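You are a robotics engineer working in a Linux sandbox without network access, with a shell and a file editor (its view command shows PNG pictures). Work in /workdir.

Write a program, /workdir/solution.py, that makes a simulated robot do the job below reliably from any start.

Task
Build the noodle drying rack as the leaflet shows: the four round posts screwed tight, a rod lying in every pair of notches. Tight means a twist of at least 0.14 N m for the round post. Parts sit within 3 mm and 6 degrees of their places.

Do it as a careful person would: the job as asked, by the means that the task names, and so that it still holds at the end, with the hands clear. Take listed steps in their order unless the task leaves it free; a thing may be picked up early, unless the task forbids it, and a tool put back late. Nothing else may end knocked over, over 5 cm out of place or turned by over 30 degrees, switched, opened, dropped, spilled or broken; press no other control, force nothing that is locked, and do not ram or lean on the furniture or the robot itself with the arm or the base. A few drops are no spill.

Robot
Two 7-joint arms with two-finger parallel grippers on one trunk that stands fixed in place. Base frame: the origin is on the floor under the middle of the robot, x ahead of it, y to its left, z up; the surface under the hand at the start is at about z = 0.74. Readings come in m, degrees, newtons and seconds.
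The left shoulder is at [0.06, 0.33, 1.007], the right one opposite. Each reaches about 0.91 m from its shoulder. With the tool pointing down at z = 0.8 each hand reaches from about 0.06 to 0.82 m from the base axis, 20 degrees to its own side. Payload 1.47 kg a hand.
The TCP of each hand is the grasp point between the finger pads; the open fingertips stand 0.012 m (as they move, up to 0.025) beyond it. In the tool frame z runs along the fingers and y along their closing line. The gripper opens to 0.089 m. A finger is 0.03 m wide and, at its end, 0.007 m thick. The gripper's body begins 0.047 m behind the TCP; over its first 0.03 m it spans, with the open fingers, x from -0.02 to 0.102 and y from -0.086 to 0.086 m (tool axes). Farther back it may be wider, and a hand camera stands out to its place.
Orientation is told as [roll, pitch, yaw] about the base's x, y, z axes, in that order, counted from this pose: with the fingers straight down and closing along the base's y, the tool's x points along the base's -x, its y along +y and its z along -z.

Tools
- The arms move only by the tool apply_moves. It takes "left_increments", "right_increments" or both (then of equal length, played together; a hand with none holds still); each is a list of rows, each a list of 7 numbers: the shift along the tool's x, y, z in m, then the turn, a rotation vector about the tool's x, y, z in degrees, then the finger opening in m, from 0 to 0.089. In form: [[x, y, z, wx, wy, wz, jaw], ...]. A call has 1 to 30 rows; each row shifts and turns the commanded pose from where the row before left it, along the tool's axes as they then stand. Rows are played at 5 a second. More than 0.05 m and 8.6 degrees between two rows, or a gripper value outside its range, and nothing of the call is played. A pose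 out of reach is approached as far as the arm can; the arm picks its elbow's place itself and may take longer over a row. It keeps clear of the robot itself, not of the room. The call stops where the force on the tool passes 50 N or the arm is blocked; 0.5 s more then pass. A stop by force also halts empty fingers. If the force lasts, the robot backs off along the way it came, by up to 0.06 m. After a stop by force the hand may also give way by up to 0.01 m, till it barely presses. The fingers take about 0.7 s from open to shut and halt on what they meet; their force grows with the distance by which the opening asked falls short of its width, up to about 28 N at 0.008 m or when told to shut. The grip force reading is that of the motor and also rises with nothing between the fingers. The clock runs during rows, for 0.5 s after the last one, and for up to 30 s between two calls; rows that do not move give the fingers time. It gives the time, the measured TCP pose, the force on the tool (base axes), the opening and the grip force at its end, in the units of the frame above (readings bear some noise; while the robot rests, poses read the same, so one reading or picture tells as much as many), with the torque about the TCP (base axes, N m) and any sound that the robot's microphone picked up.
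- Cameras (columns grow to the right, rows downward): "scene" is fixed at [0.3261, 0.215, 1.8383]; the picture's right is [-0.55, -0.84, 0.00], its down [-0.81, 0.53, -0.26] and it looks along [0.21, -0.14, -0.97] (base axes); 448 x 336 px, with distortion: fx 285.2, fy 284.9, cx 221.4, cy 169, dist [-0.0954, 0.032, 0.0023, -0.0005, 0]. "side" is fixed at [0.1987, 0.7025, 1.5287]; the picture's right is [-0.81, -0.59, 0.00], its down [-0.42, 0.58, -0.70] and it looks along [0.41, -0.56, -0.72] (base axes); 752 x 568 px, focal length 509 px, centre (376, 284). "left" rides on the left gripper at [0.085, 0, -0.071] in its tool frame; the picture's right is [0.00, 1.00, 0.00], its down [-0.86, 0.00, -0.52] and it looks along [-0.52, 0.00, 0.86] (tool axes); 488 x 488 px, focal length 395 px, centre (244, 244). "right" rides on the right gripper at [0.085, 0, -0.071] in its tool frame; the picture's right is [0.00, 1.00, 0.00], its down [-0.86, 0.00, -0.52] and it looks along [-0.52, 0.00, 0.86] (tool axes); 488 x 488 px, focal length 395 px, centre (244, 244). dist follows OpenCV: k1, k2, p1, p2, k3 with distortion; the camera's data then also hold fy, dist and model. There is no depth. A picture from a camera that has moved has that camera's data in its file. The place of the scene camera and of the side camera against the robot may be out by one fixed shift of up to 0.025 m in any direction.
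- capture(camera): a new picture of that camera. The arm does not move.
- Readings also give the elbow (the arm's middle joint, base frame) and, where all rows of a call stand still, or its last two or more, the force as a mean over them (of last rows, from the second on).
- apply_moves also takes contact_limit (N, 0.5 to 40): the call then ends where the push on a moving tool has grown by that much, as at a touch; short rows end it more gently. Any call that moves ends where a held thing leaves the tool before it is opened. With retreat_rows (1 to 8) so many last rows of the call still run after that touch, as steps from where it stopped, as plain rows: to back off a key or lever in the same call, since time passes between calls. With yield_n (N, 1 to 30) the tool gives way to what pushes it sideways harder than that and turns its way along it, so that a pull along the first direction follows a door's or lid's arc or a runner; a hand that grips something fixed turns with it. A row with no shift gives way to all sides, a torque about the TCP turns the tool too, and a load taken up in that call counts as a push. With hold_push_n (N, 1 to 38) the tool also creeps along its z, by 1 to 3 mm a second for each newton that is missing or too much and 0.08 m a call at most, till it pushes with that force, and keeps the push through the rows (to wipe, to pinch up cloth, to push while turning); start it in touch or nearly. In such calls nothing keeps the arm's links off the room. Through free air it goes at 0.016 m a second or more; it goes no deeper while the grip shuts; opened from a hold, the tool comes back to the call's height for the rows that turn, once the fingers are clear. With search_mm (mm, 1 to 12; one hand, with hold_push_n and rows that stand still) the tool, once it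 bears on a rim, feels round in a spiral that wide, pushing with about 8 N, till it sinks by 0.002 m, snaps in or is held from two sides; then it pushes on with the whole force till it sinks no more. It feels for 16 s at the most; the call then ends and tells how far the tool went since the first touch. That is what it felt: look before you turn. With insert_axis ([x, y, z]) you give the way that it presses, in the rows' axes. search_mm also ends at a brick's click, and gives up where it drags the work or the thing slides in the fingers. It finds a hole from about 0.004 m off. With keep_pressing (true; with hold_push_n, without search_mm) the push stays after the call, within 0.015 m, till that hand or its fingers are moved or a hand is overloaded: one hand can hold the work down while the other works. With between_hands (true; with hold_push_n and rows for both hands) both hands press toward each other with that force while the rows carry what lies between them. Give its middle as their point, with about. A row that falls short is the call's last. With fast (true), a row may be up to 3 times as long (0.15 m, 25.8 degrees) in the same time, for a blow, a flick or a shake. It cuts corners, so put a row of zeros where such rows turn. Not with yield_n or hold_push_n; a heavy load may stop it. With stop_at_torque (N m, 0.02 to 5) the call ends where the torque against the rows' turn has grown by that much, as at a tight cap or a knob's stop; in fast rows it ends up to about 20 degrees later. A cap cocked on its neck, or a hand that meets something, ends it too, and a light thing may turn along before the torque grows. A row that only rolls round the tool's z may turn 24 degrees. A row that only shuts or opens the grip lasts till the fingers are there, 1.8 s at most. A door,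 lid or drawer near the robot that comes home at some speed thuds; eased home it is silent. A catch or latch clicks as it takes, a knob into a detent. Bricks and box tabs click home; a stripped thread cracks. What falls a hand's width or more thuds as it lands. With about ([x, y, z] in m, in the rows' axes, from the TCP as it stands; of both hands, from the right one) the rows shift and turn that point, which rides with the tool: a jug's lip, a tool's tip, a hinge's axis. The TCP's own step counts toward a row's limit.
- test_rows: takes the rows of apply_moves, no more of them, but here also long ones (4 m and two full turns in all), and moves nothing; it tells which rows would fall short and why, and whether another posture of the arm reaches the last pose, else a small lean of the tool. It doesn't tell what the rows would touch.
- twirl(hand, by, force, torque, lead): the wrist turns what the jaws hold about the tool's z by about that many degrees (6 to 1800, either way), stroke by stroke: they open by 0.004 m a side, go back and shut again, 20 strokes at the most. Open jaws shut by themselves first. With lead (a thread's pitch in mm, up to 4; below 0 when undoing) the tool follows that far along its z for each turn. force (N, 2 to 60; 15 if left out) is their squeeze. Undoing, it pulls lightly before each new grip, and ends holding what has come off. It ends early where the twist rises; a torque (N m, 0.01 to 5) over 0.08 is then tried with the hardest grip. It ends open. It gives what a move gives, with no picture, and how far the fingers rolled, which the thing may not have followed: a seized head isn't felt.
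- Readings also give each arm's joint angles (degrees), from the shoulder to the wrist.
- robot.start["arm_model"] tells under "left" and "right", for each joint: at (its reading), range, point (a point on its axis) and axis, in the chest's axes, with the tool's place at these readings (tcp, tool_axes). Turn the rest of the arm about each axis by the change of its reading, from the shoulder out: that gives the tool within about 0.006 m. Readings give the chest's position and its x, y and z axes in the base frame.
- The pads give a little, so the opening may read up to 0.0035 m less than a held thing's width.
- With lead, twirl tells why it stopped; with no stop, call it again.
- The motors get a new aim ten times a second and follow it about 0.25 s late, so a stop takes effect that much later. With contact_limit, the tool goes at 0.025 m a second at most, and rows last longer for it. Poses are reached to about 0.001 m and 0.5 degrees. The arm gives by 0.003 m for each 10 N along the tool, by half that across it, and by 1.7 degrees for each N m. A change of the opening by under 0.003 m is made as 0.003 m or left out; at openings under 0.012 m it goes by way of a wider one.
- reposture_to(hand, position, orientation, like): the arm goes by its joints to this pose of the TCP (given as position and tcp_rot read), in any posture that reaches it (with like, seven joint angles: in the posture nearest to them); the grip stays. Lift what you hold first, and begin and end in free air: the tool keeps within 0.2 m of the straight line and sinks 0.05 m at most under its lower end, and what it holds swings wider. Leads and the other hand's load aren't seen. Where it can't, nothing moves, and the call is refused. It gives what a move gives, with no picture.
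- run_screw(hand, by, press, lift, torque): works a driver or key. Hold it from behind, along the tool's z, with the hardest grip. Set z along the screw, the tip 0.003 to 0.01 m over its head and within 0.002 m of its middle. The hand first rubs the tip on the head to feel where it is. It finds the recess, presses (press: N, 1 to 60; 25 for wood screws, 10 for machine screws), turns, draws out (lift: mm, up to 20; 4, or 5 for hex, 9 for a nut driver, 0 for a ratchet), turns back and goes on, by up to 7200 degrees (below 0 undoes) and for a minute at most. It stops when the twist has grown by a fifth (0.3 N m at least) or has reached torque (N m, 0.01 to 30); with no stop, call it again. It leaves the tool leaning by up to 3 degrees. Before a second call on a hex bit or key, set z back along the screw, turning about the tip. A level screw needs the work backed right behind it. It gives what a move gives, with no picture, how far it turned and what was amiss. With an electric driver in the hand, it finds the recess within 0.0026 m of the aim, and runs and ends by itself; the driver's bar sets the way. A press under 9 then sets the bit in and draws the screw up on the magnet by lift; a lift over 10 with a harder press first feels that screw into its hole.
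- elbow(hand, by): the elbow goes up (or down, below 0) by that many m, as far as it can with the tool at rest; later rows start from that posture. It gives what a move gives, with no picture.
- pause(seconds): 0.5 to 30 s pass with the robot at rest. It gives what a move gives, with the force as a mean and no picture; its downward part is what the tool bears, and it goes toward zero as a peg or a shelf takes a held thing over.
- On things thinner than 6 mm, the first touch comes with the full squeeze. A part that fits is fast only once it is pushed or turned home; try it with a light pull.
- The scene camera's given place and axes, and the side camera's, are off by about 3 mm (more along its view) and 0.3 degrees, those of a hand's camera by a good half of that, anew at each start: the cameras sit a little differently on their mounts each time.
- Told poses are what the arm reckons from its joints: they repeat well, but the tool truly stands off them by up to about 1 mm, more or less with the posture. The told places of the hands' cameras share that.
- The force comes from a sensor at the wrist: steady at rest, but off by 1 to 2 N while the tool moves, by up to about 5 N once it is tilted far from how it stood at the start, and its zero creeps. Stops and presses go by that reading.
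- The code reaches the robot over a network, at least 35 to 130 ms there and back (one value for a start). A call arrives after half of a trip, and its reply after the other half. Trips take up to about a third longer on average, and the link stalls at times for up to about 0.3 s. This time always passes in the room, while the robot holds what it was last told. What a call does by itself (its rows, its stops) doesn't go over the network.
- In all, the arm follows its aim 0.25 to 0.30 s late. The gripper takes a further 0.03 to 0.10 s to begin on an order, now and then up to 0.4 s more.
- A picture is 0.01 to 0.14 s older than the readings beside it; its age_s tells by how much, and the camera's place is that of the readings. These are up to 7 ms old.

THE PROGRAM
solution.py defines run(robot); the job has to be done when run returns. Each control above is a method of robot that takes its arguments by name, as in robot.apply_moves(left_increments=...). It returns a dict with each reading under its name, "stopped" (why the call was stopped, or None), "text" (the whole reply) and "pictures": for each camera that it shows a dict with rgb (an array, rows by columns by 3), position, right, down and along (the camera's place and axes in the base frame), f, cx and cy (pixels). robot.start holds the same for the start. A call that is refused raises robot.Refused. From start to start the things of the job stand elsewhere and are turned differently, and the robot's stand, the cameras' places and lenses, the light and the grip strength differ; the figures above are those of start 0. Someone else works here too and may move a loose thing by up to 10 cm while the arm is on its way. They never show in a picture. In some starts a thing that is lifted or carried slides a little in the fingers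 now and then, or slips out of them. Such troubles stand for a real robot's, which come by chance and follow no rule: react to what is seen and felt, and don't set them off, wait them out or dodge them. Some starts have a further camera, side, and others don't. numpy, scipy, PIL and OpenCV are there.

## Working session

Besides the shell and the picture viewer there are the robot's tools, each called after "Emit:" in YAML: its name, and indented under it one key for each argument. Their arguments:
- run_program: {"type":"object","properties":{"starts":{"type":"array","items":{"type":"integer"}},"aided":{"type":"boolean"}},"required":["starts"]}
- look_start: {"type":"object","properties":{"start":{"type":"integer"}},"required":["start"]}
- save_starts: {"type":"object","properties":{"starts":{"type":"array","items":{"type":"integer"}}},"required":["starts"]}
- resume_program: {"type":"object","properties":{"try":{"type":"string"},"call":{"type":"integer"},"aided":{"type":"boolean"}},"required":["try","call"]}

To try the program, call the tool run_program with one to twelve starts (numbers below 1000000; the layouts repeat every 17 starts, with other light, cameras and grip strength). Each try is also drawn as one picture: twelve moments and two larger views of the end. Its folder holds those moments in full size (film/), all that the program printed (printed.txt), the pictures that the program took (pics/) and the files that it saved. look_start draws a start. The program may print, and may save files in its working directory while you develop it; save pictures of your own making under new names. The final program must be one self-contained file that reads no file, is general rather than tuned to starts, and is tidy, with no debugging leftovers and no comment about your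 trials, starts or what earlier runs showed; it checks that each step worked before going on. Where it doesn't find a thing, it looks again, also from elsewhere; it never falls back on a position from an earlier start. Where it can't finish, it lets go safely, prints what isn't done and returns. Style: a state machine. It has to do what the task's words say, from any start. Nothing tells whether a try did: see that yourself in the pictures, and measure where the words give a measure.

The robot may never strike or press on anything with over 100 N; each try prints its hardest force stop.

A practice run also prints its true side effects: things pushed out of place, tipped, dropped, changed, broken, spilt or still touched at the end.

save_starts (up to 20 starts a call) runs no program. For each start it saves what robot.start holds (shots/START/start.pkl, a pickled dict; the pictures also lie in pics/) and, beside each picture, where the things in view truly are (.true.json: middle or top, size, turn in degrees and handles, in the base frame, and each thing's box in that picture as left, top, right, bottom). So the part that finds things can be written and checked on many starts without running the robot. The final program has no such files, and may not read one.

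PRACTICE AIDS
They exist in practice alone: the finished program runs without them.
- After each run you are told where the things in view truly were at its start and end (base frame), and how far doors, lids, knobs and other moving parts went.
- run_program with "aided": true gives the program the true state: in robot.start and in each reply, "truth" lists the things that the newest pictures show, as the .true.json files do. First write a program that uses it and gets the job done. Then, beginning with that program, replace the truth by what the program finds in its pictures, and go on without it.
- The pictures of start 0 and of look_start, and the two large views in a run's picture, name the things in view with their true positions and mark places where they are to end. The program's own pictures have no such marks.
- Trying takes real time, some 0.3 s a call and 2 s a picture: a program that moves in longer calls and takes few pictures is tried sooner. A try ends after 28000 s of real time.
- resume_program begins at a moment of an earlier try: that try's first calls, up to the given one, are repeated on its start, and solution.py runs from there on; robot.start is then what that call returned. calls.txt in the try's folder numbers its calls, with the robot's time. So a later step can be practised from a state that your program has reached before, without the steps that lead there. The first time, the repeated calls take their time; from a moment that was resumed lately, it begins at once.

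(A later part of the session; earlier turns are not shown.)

```bash
cd /workdir; ls; wc -l src/*.py; ps aux | grep python | head; cat /tmp/mc_old.txt | tail -5; wc -l /tmp/mc_old.txt
```

```text
__pycache__
build.sh
dev
final.py
mont.py
pics
runs
shots
solution.py
src
start0
summ.py
summ.txt
v
   108 src/a_head.py
   207 src/b_parts.py
   152 src/c2_search.py
   200 src/c_vision.py
   193 src/d_arm.py
   375 src/e_scene.py
   410 src/f_plan.py
   576 src/g_states.py
  2221 total
agent    26518  0.0  0.0   4320  2664 ?        S    05:25   0:00 grep python
295 FAIL round post step 5 free rel 0.124 -0.061 z 0.777 yaw 115   7s
296 OK   rail step 3 free rel 0.009 -0.024 z 0.777 yaw -5 roll 90 PUT CAR 0s
297 OK   round post step 5 free rel 0.048 -0.215 z 0.759 yaw 10  PUT CAR 1s
298 FAIL square post step 2 wall rel 0.065 -0.165 z 0.759 yaw -180   3s
299 FAIL rail step 3 wall rel -0.035 -0.126 z 0.751 yaw 3 roll 90 SHO 7s
300 /tmp/mc_old.txt
```

```bash
cd /workdir; cat src/a_head.py src/b_parts.py src/f_plan.py
```

```text
"""Builds the noodle drying rack with two arms and their hand cameras.

The job is a state machine (see Builder).  Parts are found and measured by fitting
edge models to the pictures; each one is picked, carried, set in place by feel and
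then checked by eye.  Lengths are in metres, angles in degrees, poses are 4 x 4 matrices.
"""
import contextlib
import enum
import functools
import itertools
from collections import namedtuple

import cv2
import numpy as np
from scipy.spatial.transform import Rotation


# ---------------------------------------------------------------- geometry

X, Y, Z = np.eye(3)
FINGERS_DOWN = np.diag([-1.0, 1.0, -1.0])


def turn(axis, degrees=1.0):
    """Rotation matrix about `axis`, by its length times `degrees`."""
    return cv2.Rodrigues(np.radians(np.asarray(axis, float) * degrees))[0]


def pose(position=(0, 0, 0), rotation=None):
    result = np.eye(4)
    result[:3, 3] = position
    if rotation is not None:
        result[:3, :3] = rotation
    return result


def inverse(a):
    return pose(-a[:3, :3].T @ a[:3, 3], a[:3, :3].T)


def shifted(a, by):
    result = a.copy()
    result[..., :3, 3] += by
    return result


def turned(a, centre, axis, degrees):
    """Pose `a` turned about a line through `centre`."""
    return pose(centre, turn(axis, degrees)) @ shifted(a, -np.asarray(centre))


def carried(a, points):
    """Points given in frame `a`, expressed in that frame's parent."""
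    return np.asarray(points, float) @ a[:3, :3].T + a[:3, 3]


def rotation_vector(rotation):
    return Rotation.from_matrix(rotation).as_rotvec(degrees=True)


def length(v):
    return np.linalg.norm(v, axis=-1)


def unit(v):
    return v / np.maximum(length(v), 1e-12)[..., None]


def wrapped(angle, period=360.0):
    return (angle + period / 2) % period - period / 2


def heading(v):
    return np.degrees(np.arctan2(v[..., 1], v[..., 0]))


def toward(angle):
    return np.array([np.cos(np.radians(angle)), np.sin(np.radians(angle)), 0.0])


def angle_between(a, b):
    return np.degrees(np.arccos(np.clip(unit(a) @ unit(b), -1.0, 1.0)))


def likeness(poses, to):
    """How much the axes of the poses are like those of `to`: 3 where they are the same."""
    return np.sum(np.asarray(poses)[..., :3, :3] * to[:3, :3], (-2, -1))


def nearest(poses, to):
    return np.argmax(likeness(poses, to))


def hand_rotation(yaw, lean=(0.0, 0.0)):
    """Tool axes for fingers turned by `yaw` and leaning by the horizontal vector `lean`."""
    return turn([lean[1], -lean[0], 0.0]) @ turn(Z, yaw) @ FINGERS_DOWN


def yaw_of(tool):
    """The yaw that `hand_rotation` takes, for one tool pose or a stack of them."""
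    across, fingers = tool[..., :3, 0], tool[..., :3, 2]
    return heading(-across - (fingers - Z) * across[..., 2:] / (1.0001 - fingers[..., 2:]))


def lean_of(tool):
    """The lean that `hand_rotation` takes, for one tool pose or a stack of them."""
    return unit(tool[..., :2, 2]) * angle_between(tool[..., :3, 2], -Z)[..., None]


# ---------------------------------------------------------------- the parts

TABLE, TRAY, BASE_TOP = 0.740, 0.748, 0.766
BASE_HALF = np.array([0.150, 0.110])
HOLES = [(x, y) for x in (-0.125, 0.125) for y in (-0.085, 0.085)]
NOTCHES = (-0.051, -0.017, 0.017, 0.051)
POST, RAIL_BODY, ROD_RADIUS = 0.095, 0.016, 0.006
TENON, STUD, PIN = 0.014, 0.028, 0.024
POST_HALF = 0.01087     # as a post with its eased edges shows in a picture


class Shape:
    """A body made of convex solids, with points along its edges and a chain of balls for clearance."""

    def __init__(self, name):
        self.name = name
        self.solids, self.flanks = [], []
        self.edges, self.balls = np.zeros((0, 4, 3)), np.zeros((0, 4))

    def edge(self, a, b, face, other_face, spacing=0.004):
        count = max(1, round(length(b - a) / spacing))
        samples = [[a + (b - a) * (k + 0.5) / count, unit(b - a), face, other_face] for k in range(count)]
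        self.edges = np.concatenate([self.edges, samples])

    def prism(self, profile, half_width, middle=0.0, glued=False):
        """A convex (x, z) polygon drawn out along y; if glued, its first side lies on another solid."""
        corners = np.array([[x, middle, z] for x, z in profile])
        normals = unit(np.cross(np.roll(corners, -1, 0) - corners, Y))
        normals *= np.sign(np.sum(normals * (corners - corners.mean(0)), 1))[:, None]
        for k, (a, b) in enumerate(zip(corners, np.roll(corners, -1, 0))):
            self.edge(a - half_width * Y, a + half_width * Y, normals[k], normals[k - 1])
            for side in (-1, 1) if k or not glued else ():
                self.edge(a + side * half_width * Y, b + side * half_width * Y, normals[k], side * Y)
        offsets = np.append(np.sum(normals * corners, 1), [half_width + middle, half_width - middle])
        self.solids.append((np.vstack([normals, Y, -Y]), offsets))
        return self

    def box(self, x, y, z):
        profile = [(x[0], z[0]), (x[1], z[0]), (x[1], z[1]), (x[0], z[1])]
        return self.prism(profile, abs(y[1] - y[0]) / 2, (y[0] + y[1]) / 2)

    def ring(self, centre, axis, radius, sides, slopes=(90.0, 90.0)):
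        """A round edge between two faces whose normals rise toward `axis` by these angles."""
        across = turn(axis, 180.0 / sides) @ np.roll(axis, 1)
        for k in range(sides):
            out = turn(axis, 360.0 * (k + 0.5) / sides) @ across
            along = np.cross(axis, out) * radius * np.tan(np.pi / sides)
            middle = np.asarray(centre) + radius * out
            faces = [toward(slope)[0] * out + toward(slope)[1] * axis for slope in slopes]
            self.edge(middle - along, middle + along, *faces, spacing=0.003)
        return self

    def lathe(self, *profile):
        """A convex solid turned about z, from (radius, height) points in rising order."""
        profile = np.array(profile)
        slopes = [-90.0, *(heading(np.diff(profile, axis=0)) - 90.0), 90.0]
        normals, offsets = [-Z, Z], [-profile[0, 1], profile[-1, 1]]
        for (radius, height), below, above in zip(profile, slopes, slopes[1:]):
            self.ring(height * Z, Z, radius, 16 if radius > 0.005 else 6, (below, above))
        for low, high, slope in zip(profile, profile[1:], slopes[1:]):
            out, up, _ = toward(slope)
            normals += [out * toward(angle) + up * Z for angle in range(0, 360, 30)]
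            offsets += [0.965 * low[0] * out + low[1] * up] * 12
            count = max(1, round(length(high - low) / 0.004))
            self.flanks += [(*(low + (high - low) * (k + 0.5) / count), out, up) for k in range(count)]
        self.solids.append((np.array(normals), np.array(offsets)))
        return self

    def chain(self, radius, low, high, x=0.0, y=0.0):
        heights = np.linspace(low, high, 1 + int(np.ceil((high - low) / 0.008)))
        self.balls = np.vstack([self.balls, [[x, y, z, radius] for z in heights]])
        return self

    def outline(self, eye):
        """Points and directions of the edges that face an eye at `eye`."""
        sight = unit(eye - self.edges[:, 0])
        facing = np.einsum("nk,nfk->nf", sight, self.edges[:, 2:]).max(1) > 0.03
        points, directions = [self.edges[facing, 0]], [self.edges[facing, 1]]
        radius, height, out, up = np.reshape(self.flanks, (-1, 4, 1)).transpose(1, 0, 2)
        cosine = (radius * out + (height - eye[2]) * up) / (out * length(eye[:2]) + 1e-9)
        grazed = np.abs(cosine[:, 0]) < 1.0
        for side in (-1, 1):
            ahead = toward(heading(eye))
            rim = cosine * ahead + side * np.sqrt(np.maximum(1 - cosine ** 2, 0.0)) * np.cross(Z, ahead)
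            points.append((radius * rim + height * Z)[grazed])
            directions.append((out * Z - up * rim)[grazed])
        return np.concatenate(points), np.concatenate(directions)

    def hides(self, eye, points, margin):
        """Which points lie behind the body, grown by `margin`, as seen from `eye`."""
        hidden = np.zeros(len(points), bool)
        for normals, offsets in self.solids:
            rate = (points - eye) @ normals.T
            crossing = (offsets + margin - normals @ eye) / np.where(rate == 0, 1e-12, rate)
            enters = np.where(rate < 0, crossing, 0.0).max(1)
            leaves = np.where(rate >= 0, crossing, 1.0).min(1)
            hidden |= enters < np.minimum(leaves, 1.0)
        return hidden


def base_shape():
    """Origin in the middle of the top face, x along the long side."""
    shape = Shape("base").box((-BASE_HALF[0], BASE_HALF[0]), (-BASE_HALF[1], BASE_HALF[1]), (TABLE - BASE_TOP, 0.0))
    corners = BASE_HALF * [(1, 1), (-1, 1), (-1, -1), (1, -1)]
    rim = np.linspace(corners, np.roll(corners, 1, 0), 32, endpoint=False).reshape(-1, 2)
    shape.balls = np.array([[x, y, 0.0, 0.001] for x, y in rim])
    for x, y in HOLES:
        shape.ring((x, y, 0.0), Z, 0.00735, 4)
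    return shape


def square_post_shape():
    """Origin in the middle of the shoulder, z toward the stud."""
    shape = Shape("square post").box((-POST_HALF, POST_HALF), (-POST_HALF, POST_HALF), (0.0, POST))
    shape.box((-0.007, 0.007), (-0.007, 0.007), (-TENON, 0.0)).lathe((0.003, POST), (0.003, POST + STUD - 0.001))
    return shape.chain(0.007, -0.007, 0.0).chain(0.012, 0.011, POST - 0.011).chain(0.003, POST, POST + STUD - 0.003)


def round_post_shape():
    """Origin in the middle of the threaded end, z toward the pin."""
    shape = Shape("round post").lathe((POST_HALF, 0.001), (POST_HALF, POST - 0.001))
    shape.lathe((0.003, POST), (0.003, POST + PIN - 0.001))
    return shape.chain(0.011, 0.010, POST - 0.010).chain(0.003, POST, POST + PIN - 0.003)


def rail_shape():
    """Origin in the middle of the underside, x toward the teeth, z along the rail."""
    shape = Shape("rail").box((0.0, RAIL_BODY), (-0.011, 0.011), (-0.102, 0.102))
    tooth = [(0.016, 0.007), (0.016, 0.012), (0.025, 0.012), (0.025, 0.009), (0.023, 0.007)]
    for notch, side in itertools.product(NOTCHES, (-1, 1)):
        shape.prism([(x, notch + side * z) for x, z in tooth], 0.011, glued=True)
    for z in (-0.085, 0.085):
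        shape.ring((RAIL_BODY, 0, z), X, 0.0041, 10).ring((0, 0, z), -X, 0.0041, 10)
    for y in (-0.003, 0.003):
        shape.chain(0.008, -0.094, 0.094, 0.008, y).chain(0.008, -0.056, 0.056, 0.017, y)
    return shape


def rod_shape():
    """Origin in the middle, z along the rod."""
    head = [(ROD_RADIUS, 0.1418), (0.0085, 0.144), (0.0085, 0.1515), (0.005, 0.155)]
    shape = Shape("rod").lathe((ROD_RADIUS, -0.1418), (ROD_RADIUS, 0.1418)).chain(ROD_RADIUS, -0.140, 0.140)
    shape.lathe(*head).lathe(*[(radius, -height) for radius, height in reversed(head)])
    return shape.chain(0.0085, -0.148, -0.148).chain(0.0085, 0.148, 0.148)


BASE, SQUARE_POST, ROUND_POST, RAIL, ROD = (
    base_shape(), square_post_shape(), round_post_shape(), rail_shape(), rod_shape())


class Part:
    """A thing of some shape and where it is believed to be."""

    def __init__(self, shape, where):
        self.shape, self.pose = shape, where

    @property
    def middle(self):
        return carried(self.pose, self.shape.balls[:, :3].mean(0))

    def balls(self):
        return np.column_stack([carried(self.pose, self.shape.balls[:, :3]), self.shape.balls[:, 3]])


def finger_tip(opening):
    """How far the fingertips stand beyond the tool point."""
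    return np.interp(opening, (0.03, 0.05, 0.07, 0.089), (0.025, 0.023, 0.019, 0.012))


@functools.lru_cache(maxsize=64)
def hand_boxes(opening):
    """The hand as boxes (x, y and z ranges) in the tool frame: fingers first, then links, palm, camera, wrist."""
    inner, tip = opening / 2, finger_tip(opening)
    knuckle = np.interp(opening, (0.0, 0.089), (0.054, 0.086))
    finger = [((-0.015, 0.015), (inner, inner + 0.007), (tip - 0.010, tip)),
              ((-0.015, 0.015), (inner, inner + 0.012), (tip - 0.040, tip - 0.010)),
              ((-0.015, 0.015), (inner + 0.002, inner + 0.020), (-0.047, tip - 0.040)),
              ((-0.010, 0.010), (inner + 0.012, (inner + 0.020 + knuckle) / 2), (-0.060, tip - 0.050)),
              ((-0.008, 0.008), (inner + 0.012, knuckle), (-0.080, tip - 0.060))]
    boxes = [(x, sorted(side * np.array(y)), z) for x, y, z in finger for side in (-1, 1)]
    return np.array(boxes + [((-0.028, 0.028), (-0.053, 0.053), (-0.080, -0.046)),
                             ((-0.056, 0.040), (-0.053, 0.053), (-0.180, -0.077)),
                             ((0.040, 0.104), (-0.018, 0.018), (-0.120, -0.056)),
                             ((-0.065, 0.065), (-0.065, 0.065), (-0.300, -0.180))])


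@functools.lru_cache(maxsize=64)
def hand_corners(opening):
    return np.array([corner for box in hand_boxes(opening) for corner in itertools.product(*box)])


def hand_gap(boxes, tool, balls):
    """The smallest gap between some of the hand's boxes and any of the balls."""
    balls = balls[length(balls[:, :3] - carried(tool, (0, 0, -0.1))) < 0.25]
    local = carried(inverse(tool), balls[:, :3])[:, None]
    gaps = length(np.maximum(np.maximum(boxes[..., 0] - local, local - boxes[..., 1]), 0.0)) - balls[:, 3:]
    return gaps.min(initial=1.0)


def fingers(tool, opening):
    """The fingers as a part, for what they hide from the camera."""
    shape = Shape("fingers")
    for box in hand_boxes(opening)[:10]:
        shape.solids.append((np.vstack([np.eye(3), -np.eye(3)]), np.concatenate([box[:, 1], -box[:, 0]])))
    return Part(shape, tool)



# ---------------------------------------------------------------- planning

PAD = 0.011             # how far the fingertips reach past the line along which they hold a part
SHORT_PAD = 0.0065      # the same for a rod that is to be laid on the table
SHALLOW_PAD = -0.0035   # and for a part that is only tipped or swept
NARROW = 0.0065         # the least by which the fingers open wider than a part
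ROOMY, TIGHT = 0.003, 0.0005        # the clearance that is wanted round the hand, and the least that will do
LIFT = 0.035            # the straight way up that frees a part from what holds it
HOVER = 0.07            # the height over a part from which the hand takes a look at it
TIPPING = 55.0
STROKE_STEP = 8
TILTS = (0, 8, -8, 15, -15, 22, -22, 30, -30, 38, -38, 46, -46)

# How a part is held: its width, the opening to approach with, places along it to hold it by (best first), further ones
# for laying it aside, the steps in which the fingers can go round it, and the turns that leave it looking the same.
Handling = namedtuple("Handling", "width opening holds spare_holds roll_step symmetries")
Plan = namedtuple("Plan", "arm part grip opening goal cost")


def symmetries(roll_step, flips):
    return np.array([pose(rotation=turn(X, flip) @ turn(Z, roll)) for flip in flips for roll in range(0, 360, roll_step)])


def on_axis(*heights, x=0.0):
    return [(x, 0.0, z) for z in heights]


POST_HOLDS = on_axis(POST - 0.016, POST - 0.028, POST - 0.042)
HANDLING = {
    SQUARE_POST: Handling(0.022, 0.037, POST_HOLDS, on_axis(0.035, 0.016), 90, symmetries(90, [0])),
< truncated lines 348-484 >
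...m other parts and neither near the base nor behind it come first.
    """
    space, places = scene.open_space(part), []
    spots = Survey.grid[::12, ::12].reshape(-1, 2)
    remote = np.maximum(np.min([length(spots - shoulder[:2]) for shoulder in SHOULDERS.values()], 0) - 0.68, 0.0)
    for angle in range(0, 360, 30):
        axes = turn(Z, angle) @ rotation
        footprint = np.pad(spots, ((0, 0), (0, 1)))[:, None] + part.shape.balls[:, :3] @ axes.T
        room = space[Ground.cells(footprint)].min(1)
        costs = length(spots - near[:2]) + (3.0 + 9.0 * aloof) * remote - 8.0 * np.minimum(room, 0.075 if aloof else 0.05)
        for reach in (0.0, 0.15) if aloof else ():
            costs -= 6.0 * np.minimum(outside_base(scene.base.pose, footprint - reach * X).min(1), 0.09)
        for spot, cost in zip(spots[room > 0.022], costs[room > 0.022]):
            height = scene.height(np.append(spot, 0.0)) - np.min(part.shape.edges[:, 0] @ axes[2])
            places.append((cost, pose([*spot, height], axes)))
    return [place for _, place in sorted(places, key=lambda entry: entry[0])]


def detours(scene, arms, part, goals=None):
    """Ways to put a part on a bare spot from where it can go to one of `goals`, or else out of the way.

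    A rail that lies on its side is tipped up, or else taken to where there is room for that.
    """
    variants = HANDLING[part.shape].symmetries[::max(1, 90 // HANDLING[part.shape].roll_step // 2)]
    rest = np.eye(3) if part.pose[2, 2] > 0.9 and part.shape in STANDING and goals is None else LYING
    if part.shape is RAIL and rail_roll(part.pose) > 60.0:
        rest = LYING @ turn(Z, 90.0 * round(rail_roll(part.pose) / 90.0))
        places = resting_places(scene, part, rest @ turn(Z, -TIPPING), part.middle, aloof=goals is None)[:400:2]
        if places:
            yield from plans(scene, arms, [part], (np.array(places)[:, None] @ variants).reshape(-1, 4, 4), pad=SHALLOW_PAD)
        goals = None
    pad = SHORT_PAD if part.shape is ROD else PAD
    if not can_grip(scene, arms, part, TIGHT, pad):
        return
    near = part.middle if goals is None else (part.middle + scene.base.middle) / 2
    for place in resting_places(scene, part, rest, near, aloof=goals is None)[:420:7]:
        start, part.pose = part.pose, place
        useful = goals is None or next(plans(scene, arms, [part], goals), None)
        part.pose = start
        if useful:
            yield from itertools.islice(plans(scene, arms, [part], place @ variants, pad=pad, anywhere=True), 2)


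def blockers(scene, arms, parts):
    """The movable parts that keep the hand from `parts`, each with the one it shuts in; those at the freest grasp first."""
    ranked = []
    for part, arm in itertools.product(parts, arms):
        neighbours = [other for other in scene.loose + scene.free_rods() if other is not part and overlap(part, other) > -0.16]
        fixed, opening = scene.obstacles(part, *neighbours), HANDLING[part.shape].opening
        tools, costs = grasps(scene, part, anywhere=True)
        costs = costs + strain(arm, tools)
        feasible = np.argsort(costs)[:np.isfinite(costs).sum()]
        for index in feasible[::1 + len(feasible) // 100]:
            if access(scene, arm, tools[index], opening, fixed) > ROOMY:
                group = [other for other in neighbours if lies_under(part, other.balls())
                         or access(scene, arm, tools[index], opening, other.balls()) < ROOMY]
                ranked += [(len(group) + 0.3 * costs[index], other, part) for other in group]
    return list(dict.fromkeys(entry[1:] for entry in sorted(ranked, key=lambda entry: entry[0])))


def nudges(scene, arms, parts):
    """Ways to sweep parts that lie too close to a ledge away from it, between the open fingers."""
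    for part in parts:
        for distance in () if len(grasps(scene, part)[0]) else (0.012, -0.012, 0.018, -0.018):
            moved = Part(part.shape, shifted(part.pose, distance * unit(np.cross(Z, part.pose[:3, 2]))))
            if scene.part_clearance(moved, scene.obstacles(part)) > -0.003 and len(grasps(scene, moved)[0]):
                yield from plans(scene, arms, [part], moved.pose[None], lifting=False, pad=SHALLOW_PAD)


def shoving_tools(scene, part, way):
    """Tool poses with the closed fingertips behind the lying part, low enough to push it the whole `way`."""
    ahead, aside = unit(way), unit(np.cross(Z, way))
    points = carried(part.pose, part.shape.edges[:, 0])
    behind = part.middle + (np.min((points - part.middle) @ ahead) - 0.008) * ahead
    core = np.array([[*behind + distance * ahead, 0.0] for distance in np.arange(-0.02, 0.02, 0.003)])
    for spin, sideways, forward, offset in itertools.product(range(0, 360, 90), (0, 12, -12, 24, -24, 34, -34, 44, -44),
                                                             (0, 15, 30), (0.0, 0.004, -0.004, 0.008, -0.008)):
        rotation = hand_rotation(heading(ahead) + spin, sideways * aside + forward * ahead)
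        tips = behind + offset * aside - np.abs(ahead @ rotation[:, :2]) @ (0.015, 0.007) * ahead
        tool = pose(tips - finger_tip(0.0) * rotation[:, 2], rotation)
        tool[2, 3] += max(0.002 - min(scene.headroom(shifted(tool, share * way), 0.0) for share in np.linspace(0, 1, 5)), -0.003)
        miss = hand_gap(hand_boxes(0.0)[:4], shifted(tool, 0.02 * ahead), core)
        if miss < 0.003:
            yield tool, 100.0 * abs(offset) + 500.0 * miss


def shoves(scene, arms, parts):
    """Ways to push parts that lie where they cannot be gripped along their length, to where they can."""
    for part in parts:
        if abs(part.pose[2, 2]) > 0.2 or can_grip(scene, arms, part, ROOMY):
            continue
        obstacles, axis, open_ways = scene.obstacles(part), unit(part.pose[:3, 2] * (1, 1, 0)), {-1, 1}
        for distance, sign in itertools.product(np.arange(0.03, 0.3, 0.02), (-1, 1)):
            way = sign * distance * axis
            moved = Part(part.shape, shifted(part.pose, way))
            if moved.middle[0] < scene.ground.edge + 0.05 or scene.part_clearance(moved, obstacles) < -0.005:
                open_ways.discard(sign)
            if sign not in open_ways or not can_grip(scene, arms, moved, ROOMY):
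                continue
            open_ways.discard(sign)
            options = [(cost + strain(arm, np.array([tool, shifted(tool, way)])).max() + scene.misgiving(tool), arm, tool)
                       for tool, cost in shoving_tools(scene, part, way) for arm in arms]
            for cost, arm, tool in sorted(options, key=lambda option: option[0]):
                if np.isfinite(cost) and all(access(scene, arm, shifted(tool, share * way), 0.0, obstacles) > ROOMY
                                             for share in np.linspace(0.0, 1.0, 9)):
                    yield Plan(arm, part, inverse(tool) @ part.pose, 0.0, moved.pose, cost)


def come_to_rest(shape, where):
    """Where a part ends up that is let go at this pose: a rail that leans on an edge falls over."""
    if shape is not RAIL:
        return where
    corners = carried(where, RAIL.edges[:, 0])
    fall = rail_roll(where) - 90.0 * np.floor((rail_roll(where) + 10.0) / 90.0)
    return turned(where, corners[corners[:, 2].argmin()], unit(np.cross(where[:3, 0], Z)), fall)


def sag_room(scene, arm, tools, obstacles):
    """The gap that the held part keeps at these tool poses even if it slides and tips."""
    return min(scene.part_clearance(Part(arm.load.shape, tool @ arm.load.pose), obstacles, sagging=True) for tool in tools)


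def route(scene, arm, goal, step):
    """Poses from here to `goal`, by the lowest way over the things in between."""
    start, obstacles = arm.aim, scene.obstacles()
    opening = round(arm.read("width"), 3)
    wanted = min(0.015, *(scene.clearance(arm, end, opening, obstacles, arm.load) - 0.002 for end in (start, goal)))
    heights = np.arange(max(start[2, 3], goal[2, 3]), max(start[2, 3], goal[2, 3], 1.19) + 0.01, 0.025)
    ways = [way_out(scene, arm, end, opening, obstacles, arm.load) for end in (start, goal)]
    out, back = ([shifted(end, way)] if np.any(way) else [] for end, way in zip((start, goal), ways))
    best, least_lack = None, np.inf
    for height in heights if arm.load else (0.0, *heights):
        gates = (out or [start]) + (back or [goal])
        corners = out + [shifted(gate, (height - gate[2, 3]) * Z) for gate in gates if height > gate[2, 3] + 0.002] + back
        poses = arm.path([corner for corner in corners for _ in range(2)] + [goal], step, 7.5)
        poses = [arm.within_reach(tool) for tool in poses[:-1]] + [goal]
        lack = max(wanted - min(scene.clearance(arm, tool, opening, obstacles, arm.load) for tool in poses), 0.0)
        if arm.load:
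            level = [tool for tool in poses if tool[2, 3] > height - 0.003]
            lack += 0.1 * max(0.003 - sag_room(scene, arm, level, obstacles), 0.0)
        if lack < least_lack - 0.0005 or lack == 0.0:
            best, least_lack = poses, lack
        if lack == 0.0:
            break
    return best


def lookout(scene, arm, slot, place, other_side):
    """The lowest safe tool pose beside the way down to `place` from which the camera sees past the held part.

    The part is not held nearer to the table's edge than it has to be.
    """
    ahead, aside = unit(place[:3, :2].T * (1, 1, 0))
    spots = [shifted(place, distance * ahead + side * aside)
             for distance in {ROD: [0.06], RAIL: [0.03]}.get(slot.shape, [0.0, 0.03]) for side in (-0.04, 0.04)]
    risks = np.array([arm.stretch(spot) / 10 + max(scene.ground.edge + 0.13 - spot[0, 3], 0.0) for spot in spots])
    options = itertools.product(slot.entry + np.arange(0.035, 0.22, 0.01), zip(-risks if other_side else risks, spots))
    obstacles, opening = scene.obstacles(), round(arm.read("width"), 3)
    best, best_room = None, -np.inf
    for height, (_, spot) in sorted(options, key=lambda option: option[0] + option[1][0]):
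        tools = [arm.within_reach(shifted(tool, height * Z)) for tool in (spot, place)]
        room = min(sag_room(scene, arm, tools, obstacles), *(scene.clearance(arm, tool, opening, obstacles) for tool in tools))
        if room > best_room:
            best, best_room = tools[0], room
        if room > 0.004:
            break
    return best


def strokes(scene, arm, post):
    """The tool poses of the longest easy stroke that screws the standing round post down."""
    hold, obstacles = carried(post.pose, POST_HOLDS[0]), scene.obstacles(post)
    opening, outward = HANDLING[ROUND_POST].opening, arm.bearing(hold)
    best, best_merit = [], -np.inf
    for lean in TILTS[:1] + TILTS[1::2]:
        rotation = hand_rotation(180.0 + outward, lean * toward(outward))
        middle = pose(hold - (finger_tip(0.0) - PAD) * rotation[:, 2], rotation)

        def usable(tool):
            return np.isfinite(arm.effort(shifted(tool, 0.015 * Z))) and scene.clearance(arm, tool, opening, obstacles) > ROOMY

        halves = [list(itertools.takewhile(usable, (turned(middle, hold, Z, way * angle) for angle in range(first, 101, STROKE_STEP))))
                  for way, first in ((1, 0), (-1, STROKE_STEP))]
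        stroke = halves[0][::-1] + halves[1] if halves[0] else []
        if len(stroke) > 3 and len(stroke) - 0.45 * lean > best_merit:
            best, best_merit = stroke, len(stroke) - 0.45 * lean
    return best


PUSH_OPENING = 0.07
Push = namedtuple("Push", "arm tools base")


def awkwardness(scene, arms, bases):
    """For each pose of the base, how hard its top places are for the arms that have the parts at hand."""
    total = np.zeros(len(bases))
    for slot in scene.slots[10:]:
        tools, costs = grasps(scene, Part(slot.shape, scene.base.pose @ slot.place))
        tools = bases[:, None] @ (inverse(scene.base.pose) @ tools[costs < 0.2])
        total += np.minimum(strain(scene.supplier(arms, slot.shape), tools).min(1), 25.0)
    return total


def base_room(scene, base):
    """The margin that the base at this pose keeps from the table's edge, the trays and loose parts."""
    rim = carried(base, BASE.edges[:, 0])
    parts = np.vstack([part.balls() for part in scene.loose] + [[0, 0, 0, 0]])
    return min(rim[:, 0].min() - scene.ground.edge + 0.015, scene.ground.room[Ground.cells(rim)].min() - 0.012,
               np.min(outside_base(base, parts[:, :3]) - parts[:, 3]) - 0.025)


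def pushes(scene, arms):
    """Ways to slide the base, with two fingertips on one side, to where the rack is easier to build."""
    base, slides = scene.base.pose, []
    room = min(base_room(scene, base) - 0.001, 0.0)
    for side, slant, distance, spin in itertools.product(range(4), (-18, -9, 0, 9, 18), np.arange(0.02, 0.13, 0.01),
                                                         (-14, -7, 0, 7, 14)):
        depth, width = np.roll(BASE_HALF, side)
        inward, along = base[:3, :3] @ toward(90 * side), base[:3, :3] @ toward(90 * side + 90)
        # where on that side a push gives this motion, for a plate that rubs evenly all over
        offset = -(0.1 ** 2 * np.radians(spin) / distance + depth * toward(slant)[1]) / toward(slant)[0]
        steps = [turned(shifted(base, share * distance * turn(Z, slant + share * spin / 2) @ inward),
                        base[:3, 3] + share * distance * turn(Z, slant + share * spin / 2) @ inward, Z, share * spin)
                 for share in np.linspace(0.0, 1.0, 5)]
        if abs(offset) < width - 0.055 and all(base_room(scene, step) > room for step in steps[:0:-1]):
            slides.append((base[:3, 3] - depth * inward + offset * along, inward, steps, 10 * distance + 0.03 * abs(spin)))
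    costs = awkwardness(scene, arms, np.array([slide[2][-1] for slide in slides] + [base]))
    costs[:-1] += [slide[3] + 5.0 for slide in slides]
    obstacles = scene.obstacles(scene.base)
    for index in itertools.takewhile(lambda index: index < len(slides), np.argsort(costs)):
        contact, inward, steps, _ = slides[index]
        for lean, arm, flip in itertools.product((0, 10, 18, 25, 32, 38), arms, (0, 180)):
            rotation = hand_rotation(heading(inward) + flip, -lean * inward)
            low = max(scene.height(contact - 0.03 * inward), TABLE) + 0.006
            corner = contact - (BASE_TOP - low) * (np.tan(np.radians(lean)) * inward + Z)
            tool = pose(corner - finger_tip(PUSH_OPENING) * rotation[:, 2] - 0.015 * (turn(np.cross(Z, inward), lean) @ inward),
                        rotation)
            tools = [shifted(tool, -0.014 * inward)] + [step @ inverse(base) @ tool for step in steps]
            if np.isfinite(strain(arm, np.array(tools))).all() and access(scene, arm, tools[0], PUSH_OPENING, obstacles) > 0.004 \
                    and all(hand_gap(hand_boxes(PUSH_OPENING), tool, obstacles) > 0.004 for tool in tools):
                yield Push(arm, tools, steps[-1])
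                break
```

```bash
cd /workdir; sed -n 28,172p src/f_plan.py
```

```text
POST_HOLDS = on_axis(POST - 0.016, POST - 0.028, POST - 0.042)
HANDLING = {
    SQUARE_POST: Handling(0.022, 0.037, POST_HOLDS, on_axis(0.035, 0.016), 90, symmetries(90, [0])),
    ROUND_POST: Handling(0.022, 0.037, POST_HOLDS, on_axis(0.035, 0.016), 15, symmetries(15, [0])),
    RAIL: Handling(0.022, 0.035, on_axis(0, 0.034, -0.034, x=0.0125), on_axis(0.06, -0.06, 0.085, -0.085, x=0.0125),
                   90, symmetries(360, [0, 180])),
    ROD: Handling(0.012, 0.021, on_axis(0, 0.025, -0.025, 0.05, -0.05, 0.075, -0.075), on_axis(0.1, -0.1, 0.125, -0.125),
                  15, symmetries(15, [0, 180]))}


def grasps(scene, part, pad=PAD, anywhere=False):
    """Tool poses that hold the part with the fingertips clear of the ground, and a cost for each."""
    handling = HANDLING[part.shape]
    first_roll = heading(part.pose[2, :2]) + 90.0 if handling.roll_step < 90 else 0.0
    tools, costs = [], []
    for roll in range(0, 360, handling.roll_step):
        closing = part.pose[:3, :3] @ toward(first_roll + roll)
        if abs(closing[2]) > (0.3 if handling.roll_step < 90 else 0.72):
            continue
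        for tilt, (rank, hold) in itertools.product(TILTS, enumerate(handling.holds + anywhere * handling.spare_holds)):
            along = turn(closing, tilt) @ unit(closing * closing[2] - Z)
            tool = pose(carried(part.pose, hold) - (finger_tip(0.0) - pad) * along,
                        np.column_stack([np.cross(closing, along), closing, along]))
            back = max(0.002 - scene.headroom(tool, handling.opening), 0.0) / max(-along[2], 0.1)
            slant = abs(along @ part.pose[:3, 2])
            if (pad - back) * np.sqrt(max(1 - slant ** 2, 0.0)) + 0.015 * slant > min(pad - 0.001, 0.004) and back < 0.015:
                tools.append(shifted(tool, -back * along))
                costs.append(0.3 * rank + 30.0 * back)
    return np.reshape(tools, (-1, 4, 4)), np.array(costs)


def strain(arm, tools):
    return np.maximum(arm.effort(tools), arm.effort(shifted(tools, LIFT * Z)))


def poised(tool, height=LIFT):
    """The pose at this height over `tool` from which the fingers slide onto a part, even if they close on a slant."""
    return shifted(tool, height * Z - LIFT * tool[2, 1] * tool[:3, 1])


def access(scene, arm, tool, opening, obstacles):
    """The clearance of a hand on its way to `tool` and straight up from there."""
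    way = [shifted(tool, height * Z) for height in (0.0, 0.02, 0.045, HOVER)]
    way += [poised(tool), poised(tool, HOVER)] if abs(tool[2, 1]) > 0.1 else []
    return min(scene.clearance(arm, step, opening, obstacles) for step in way)


def lies_under(part, balls, within=np.inf):
    """Whether any of the balls, but for those of pins and studs, is over the part and `within` that height of it."""
    own = part.balls()[:, None]
    rise = balls[:, 2] - own[..., 2]
    over = length(own[..., :2] - balls[:, :2]) < own[..., 3] + balls[:, 3] - 0.004
    return np.any(over & (rise > 0.008) & (rise < within) & (balls[:, 3] > 0.004))


def way_out(scene, arm, tool, opening, obstacles, load=None):
    """The level shift, mostly none at all, after which the hand can go straight up; None if it is shut in."""
    def room(step):
        return scene.clearance(arm, step, opening, obstacles, load)

    least = min(room(tool) - 0.001, TIGHT)
    backward = heading(arm.wrist(tool) - (carried(tool, load.middle) if load else tool[:3, 3]))
    heights = np.arange(0.015, obstacles[:, 2].max() + 0.1 - tool[2, 3], 0.015)
    for distance, slant in [(0.0, 0), *itertools.product((0.03, 0.06, 0.1, 0.15, 0.22, 0.3), (0, 40, -40))]:
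        way = distance * toward(backward + slant)
        steps = [share * way for share in np.linspace(1.0, 0.0, int(distance / 0.015), endpoint=False)]
        if (not distance or np.isfinite(arm.effort(shifted(tool, way)))) and all(
                room(shifted(tool, step)) > least for step in [way + height * Z for height in heights] + steps):
            return way
    return None


def room_to_pick(scene, arm, part, tool, obstacles, lifting=True):
    """The room round the hand and the opening that gives it; between close neighbours the fingers open less."""
    handling, ways = HANDLING[part.shape], []
    for opening in (handling.opening, handling.width + NARROW):
        ways.append((min(access(scene, arm, tool, opening, obstacles), (opening - handling.width) / 2,
                         hand_gap(hand_boxes(opening)[10:], tool, part.balls())), opening))
        if not -0.005 < ways[0][0] < ROOMY:
            break
    room, opening = max(ways)
    load = Part(part.shape, inverse(tool) @ part.pose) if lifting else None
    if room > TIGHT and (lifting and lies_under(part, obstacles, LIFT + 0.02)
                         or way_out(scene, arm, shifted(tool, LIFT * Z), opening, obstacles, load) is None):
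        return -1.0, opening
    return room, opening


def can_grip(scene, arms, part, room, pad=PAD):
    tools, obstacles = grasps(scene, part, pad, anywhere=True)[0], scene.obstacles(part)
    return any(room_to_pick(scene, arm, part, tool, obstacles)[0] > room
               for arm in arms for tool in tools[np.isfinite(strain(arm, tools))])


def released(tool, shape):
    """The pose that lets go of a part without the lower finger sinking."""
    handling = HANDLING[shape]
    return shifted(tool, abs(tool[2, 1]) * (handling.opening - handling.width) / 2 * Z)


def plans(scene, arms, parts, goals, lifting=True, **manner):
    """Ways to bring one of `parts` to one of the poses `goals`, roomy and easy ones first."""
    tables, totals = [], []
    for part in parts:
        tools, costs = grasps(scene, part, **manner)
        apart = max(outside_base(scene.base.pose, part.balls()[:, :3]).min(), 0.0)      # the rack soon shuts in near parts
        for order, arm in enumerate(arms):
            cost = costs + strain(arm, tools) + scene.misgiving(tools) + 0.3 * order + 1.5 * apart + 25.0 * min(apart, 0.12)
            picks = tools[np.isfinite(cost)]
            places = goals @ (inverse(part.pose) @ picks)[:, None]
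            total = cost[np.isfinite(cost), None] + strain(arm, places) + scene.misgiving(places)
            tables += [(arm, part, picks, places, *index) for index in np.argwhere(np.isfinite(total))]
            totals += total[np.isfinite(total)].tolist()
    obstacles = {part: scene.obstacles(part) for part in parts}

    @functools.lru_cache(maxsize=None)
    def room_at(arm, part, tool):
        return room_to_pick(scene, arm, part, np.frombuffer(tool).reshape(4, 4), obstacles[part], lifting)

    order, tight = np.argsort(totals), []
    for index in order:
        arm, part, picks, places, pick, place = tables[index]
        room, opening = room_at(arm, part, picks[pick].tobytes())
        if room > TIGHT:
            letting_go = released(places[pick, place], part.shape)
            room = min(room, access(scene, arm, letting_go, HANDLING[part.shape].opening, obstacles[part]))
            plan = Plan(arm, part, inverse(picks[pick]) @ part.pose, opening, goals[place], totals[index])
            if room > ROOMY and opening == HANDLING[part.shape].opening:
                yield plan
            elif room > TIGHT:
                tight.append(plan)
            if tight and totals[index] > tight[0].cost + 2.0:
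                yield tight.pop(0)
    yield from tight


def resting_places(scene, part, rotation, near, aloof=False):
    """Poses of the part, with these axes or turned about the vertical, on bare level ground; nearest first.

    If `aloof`, places that are far from other parts and neither near the base nor behind it come first.
    """
    space, places = scene.open_space(part), []
    spots = Survey.grid[::12, ::12].reshape(-1, 2)
```

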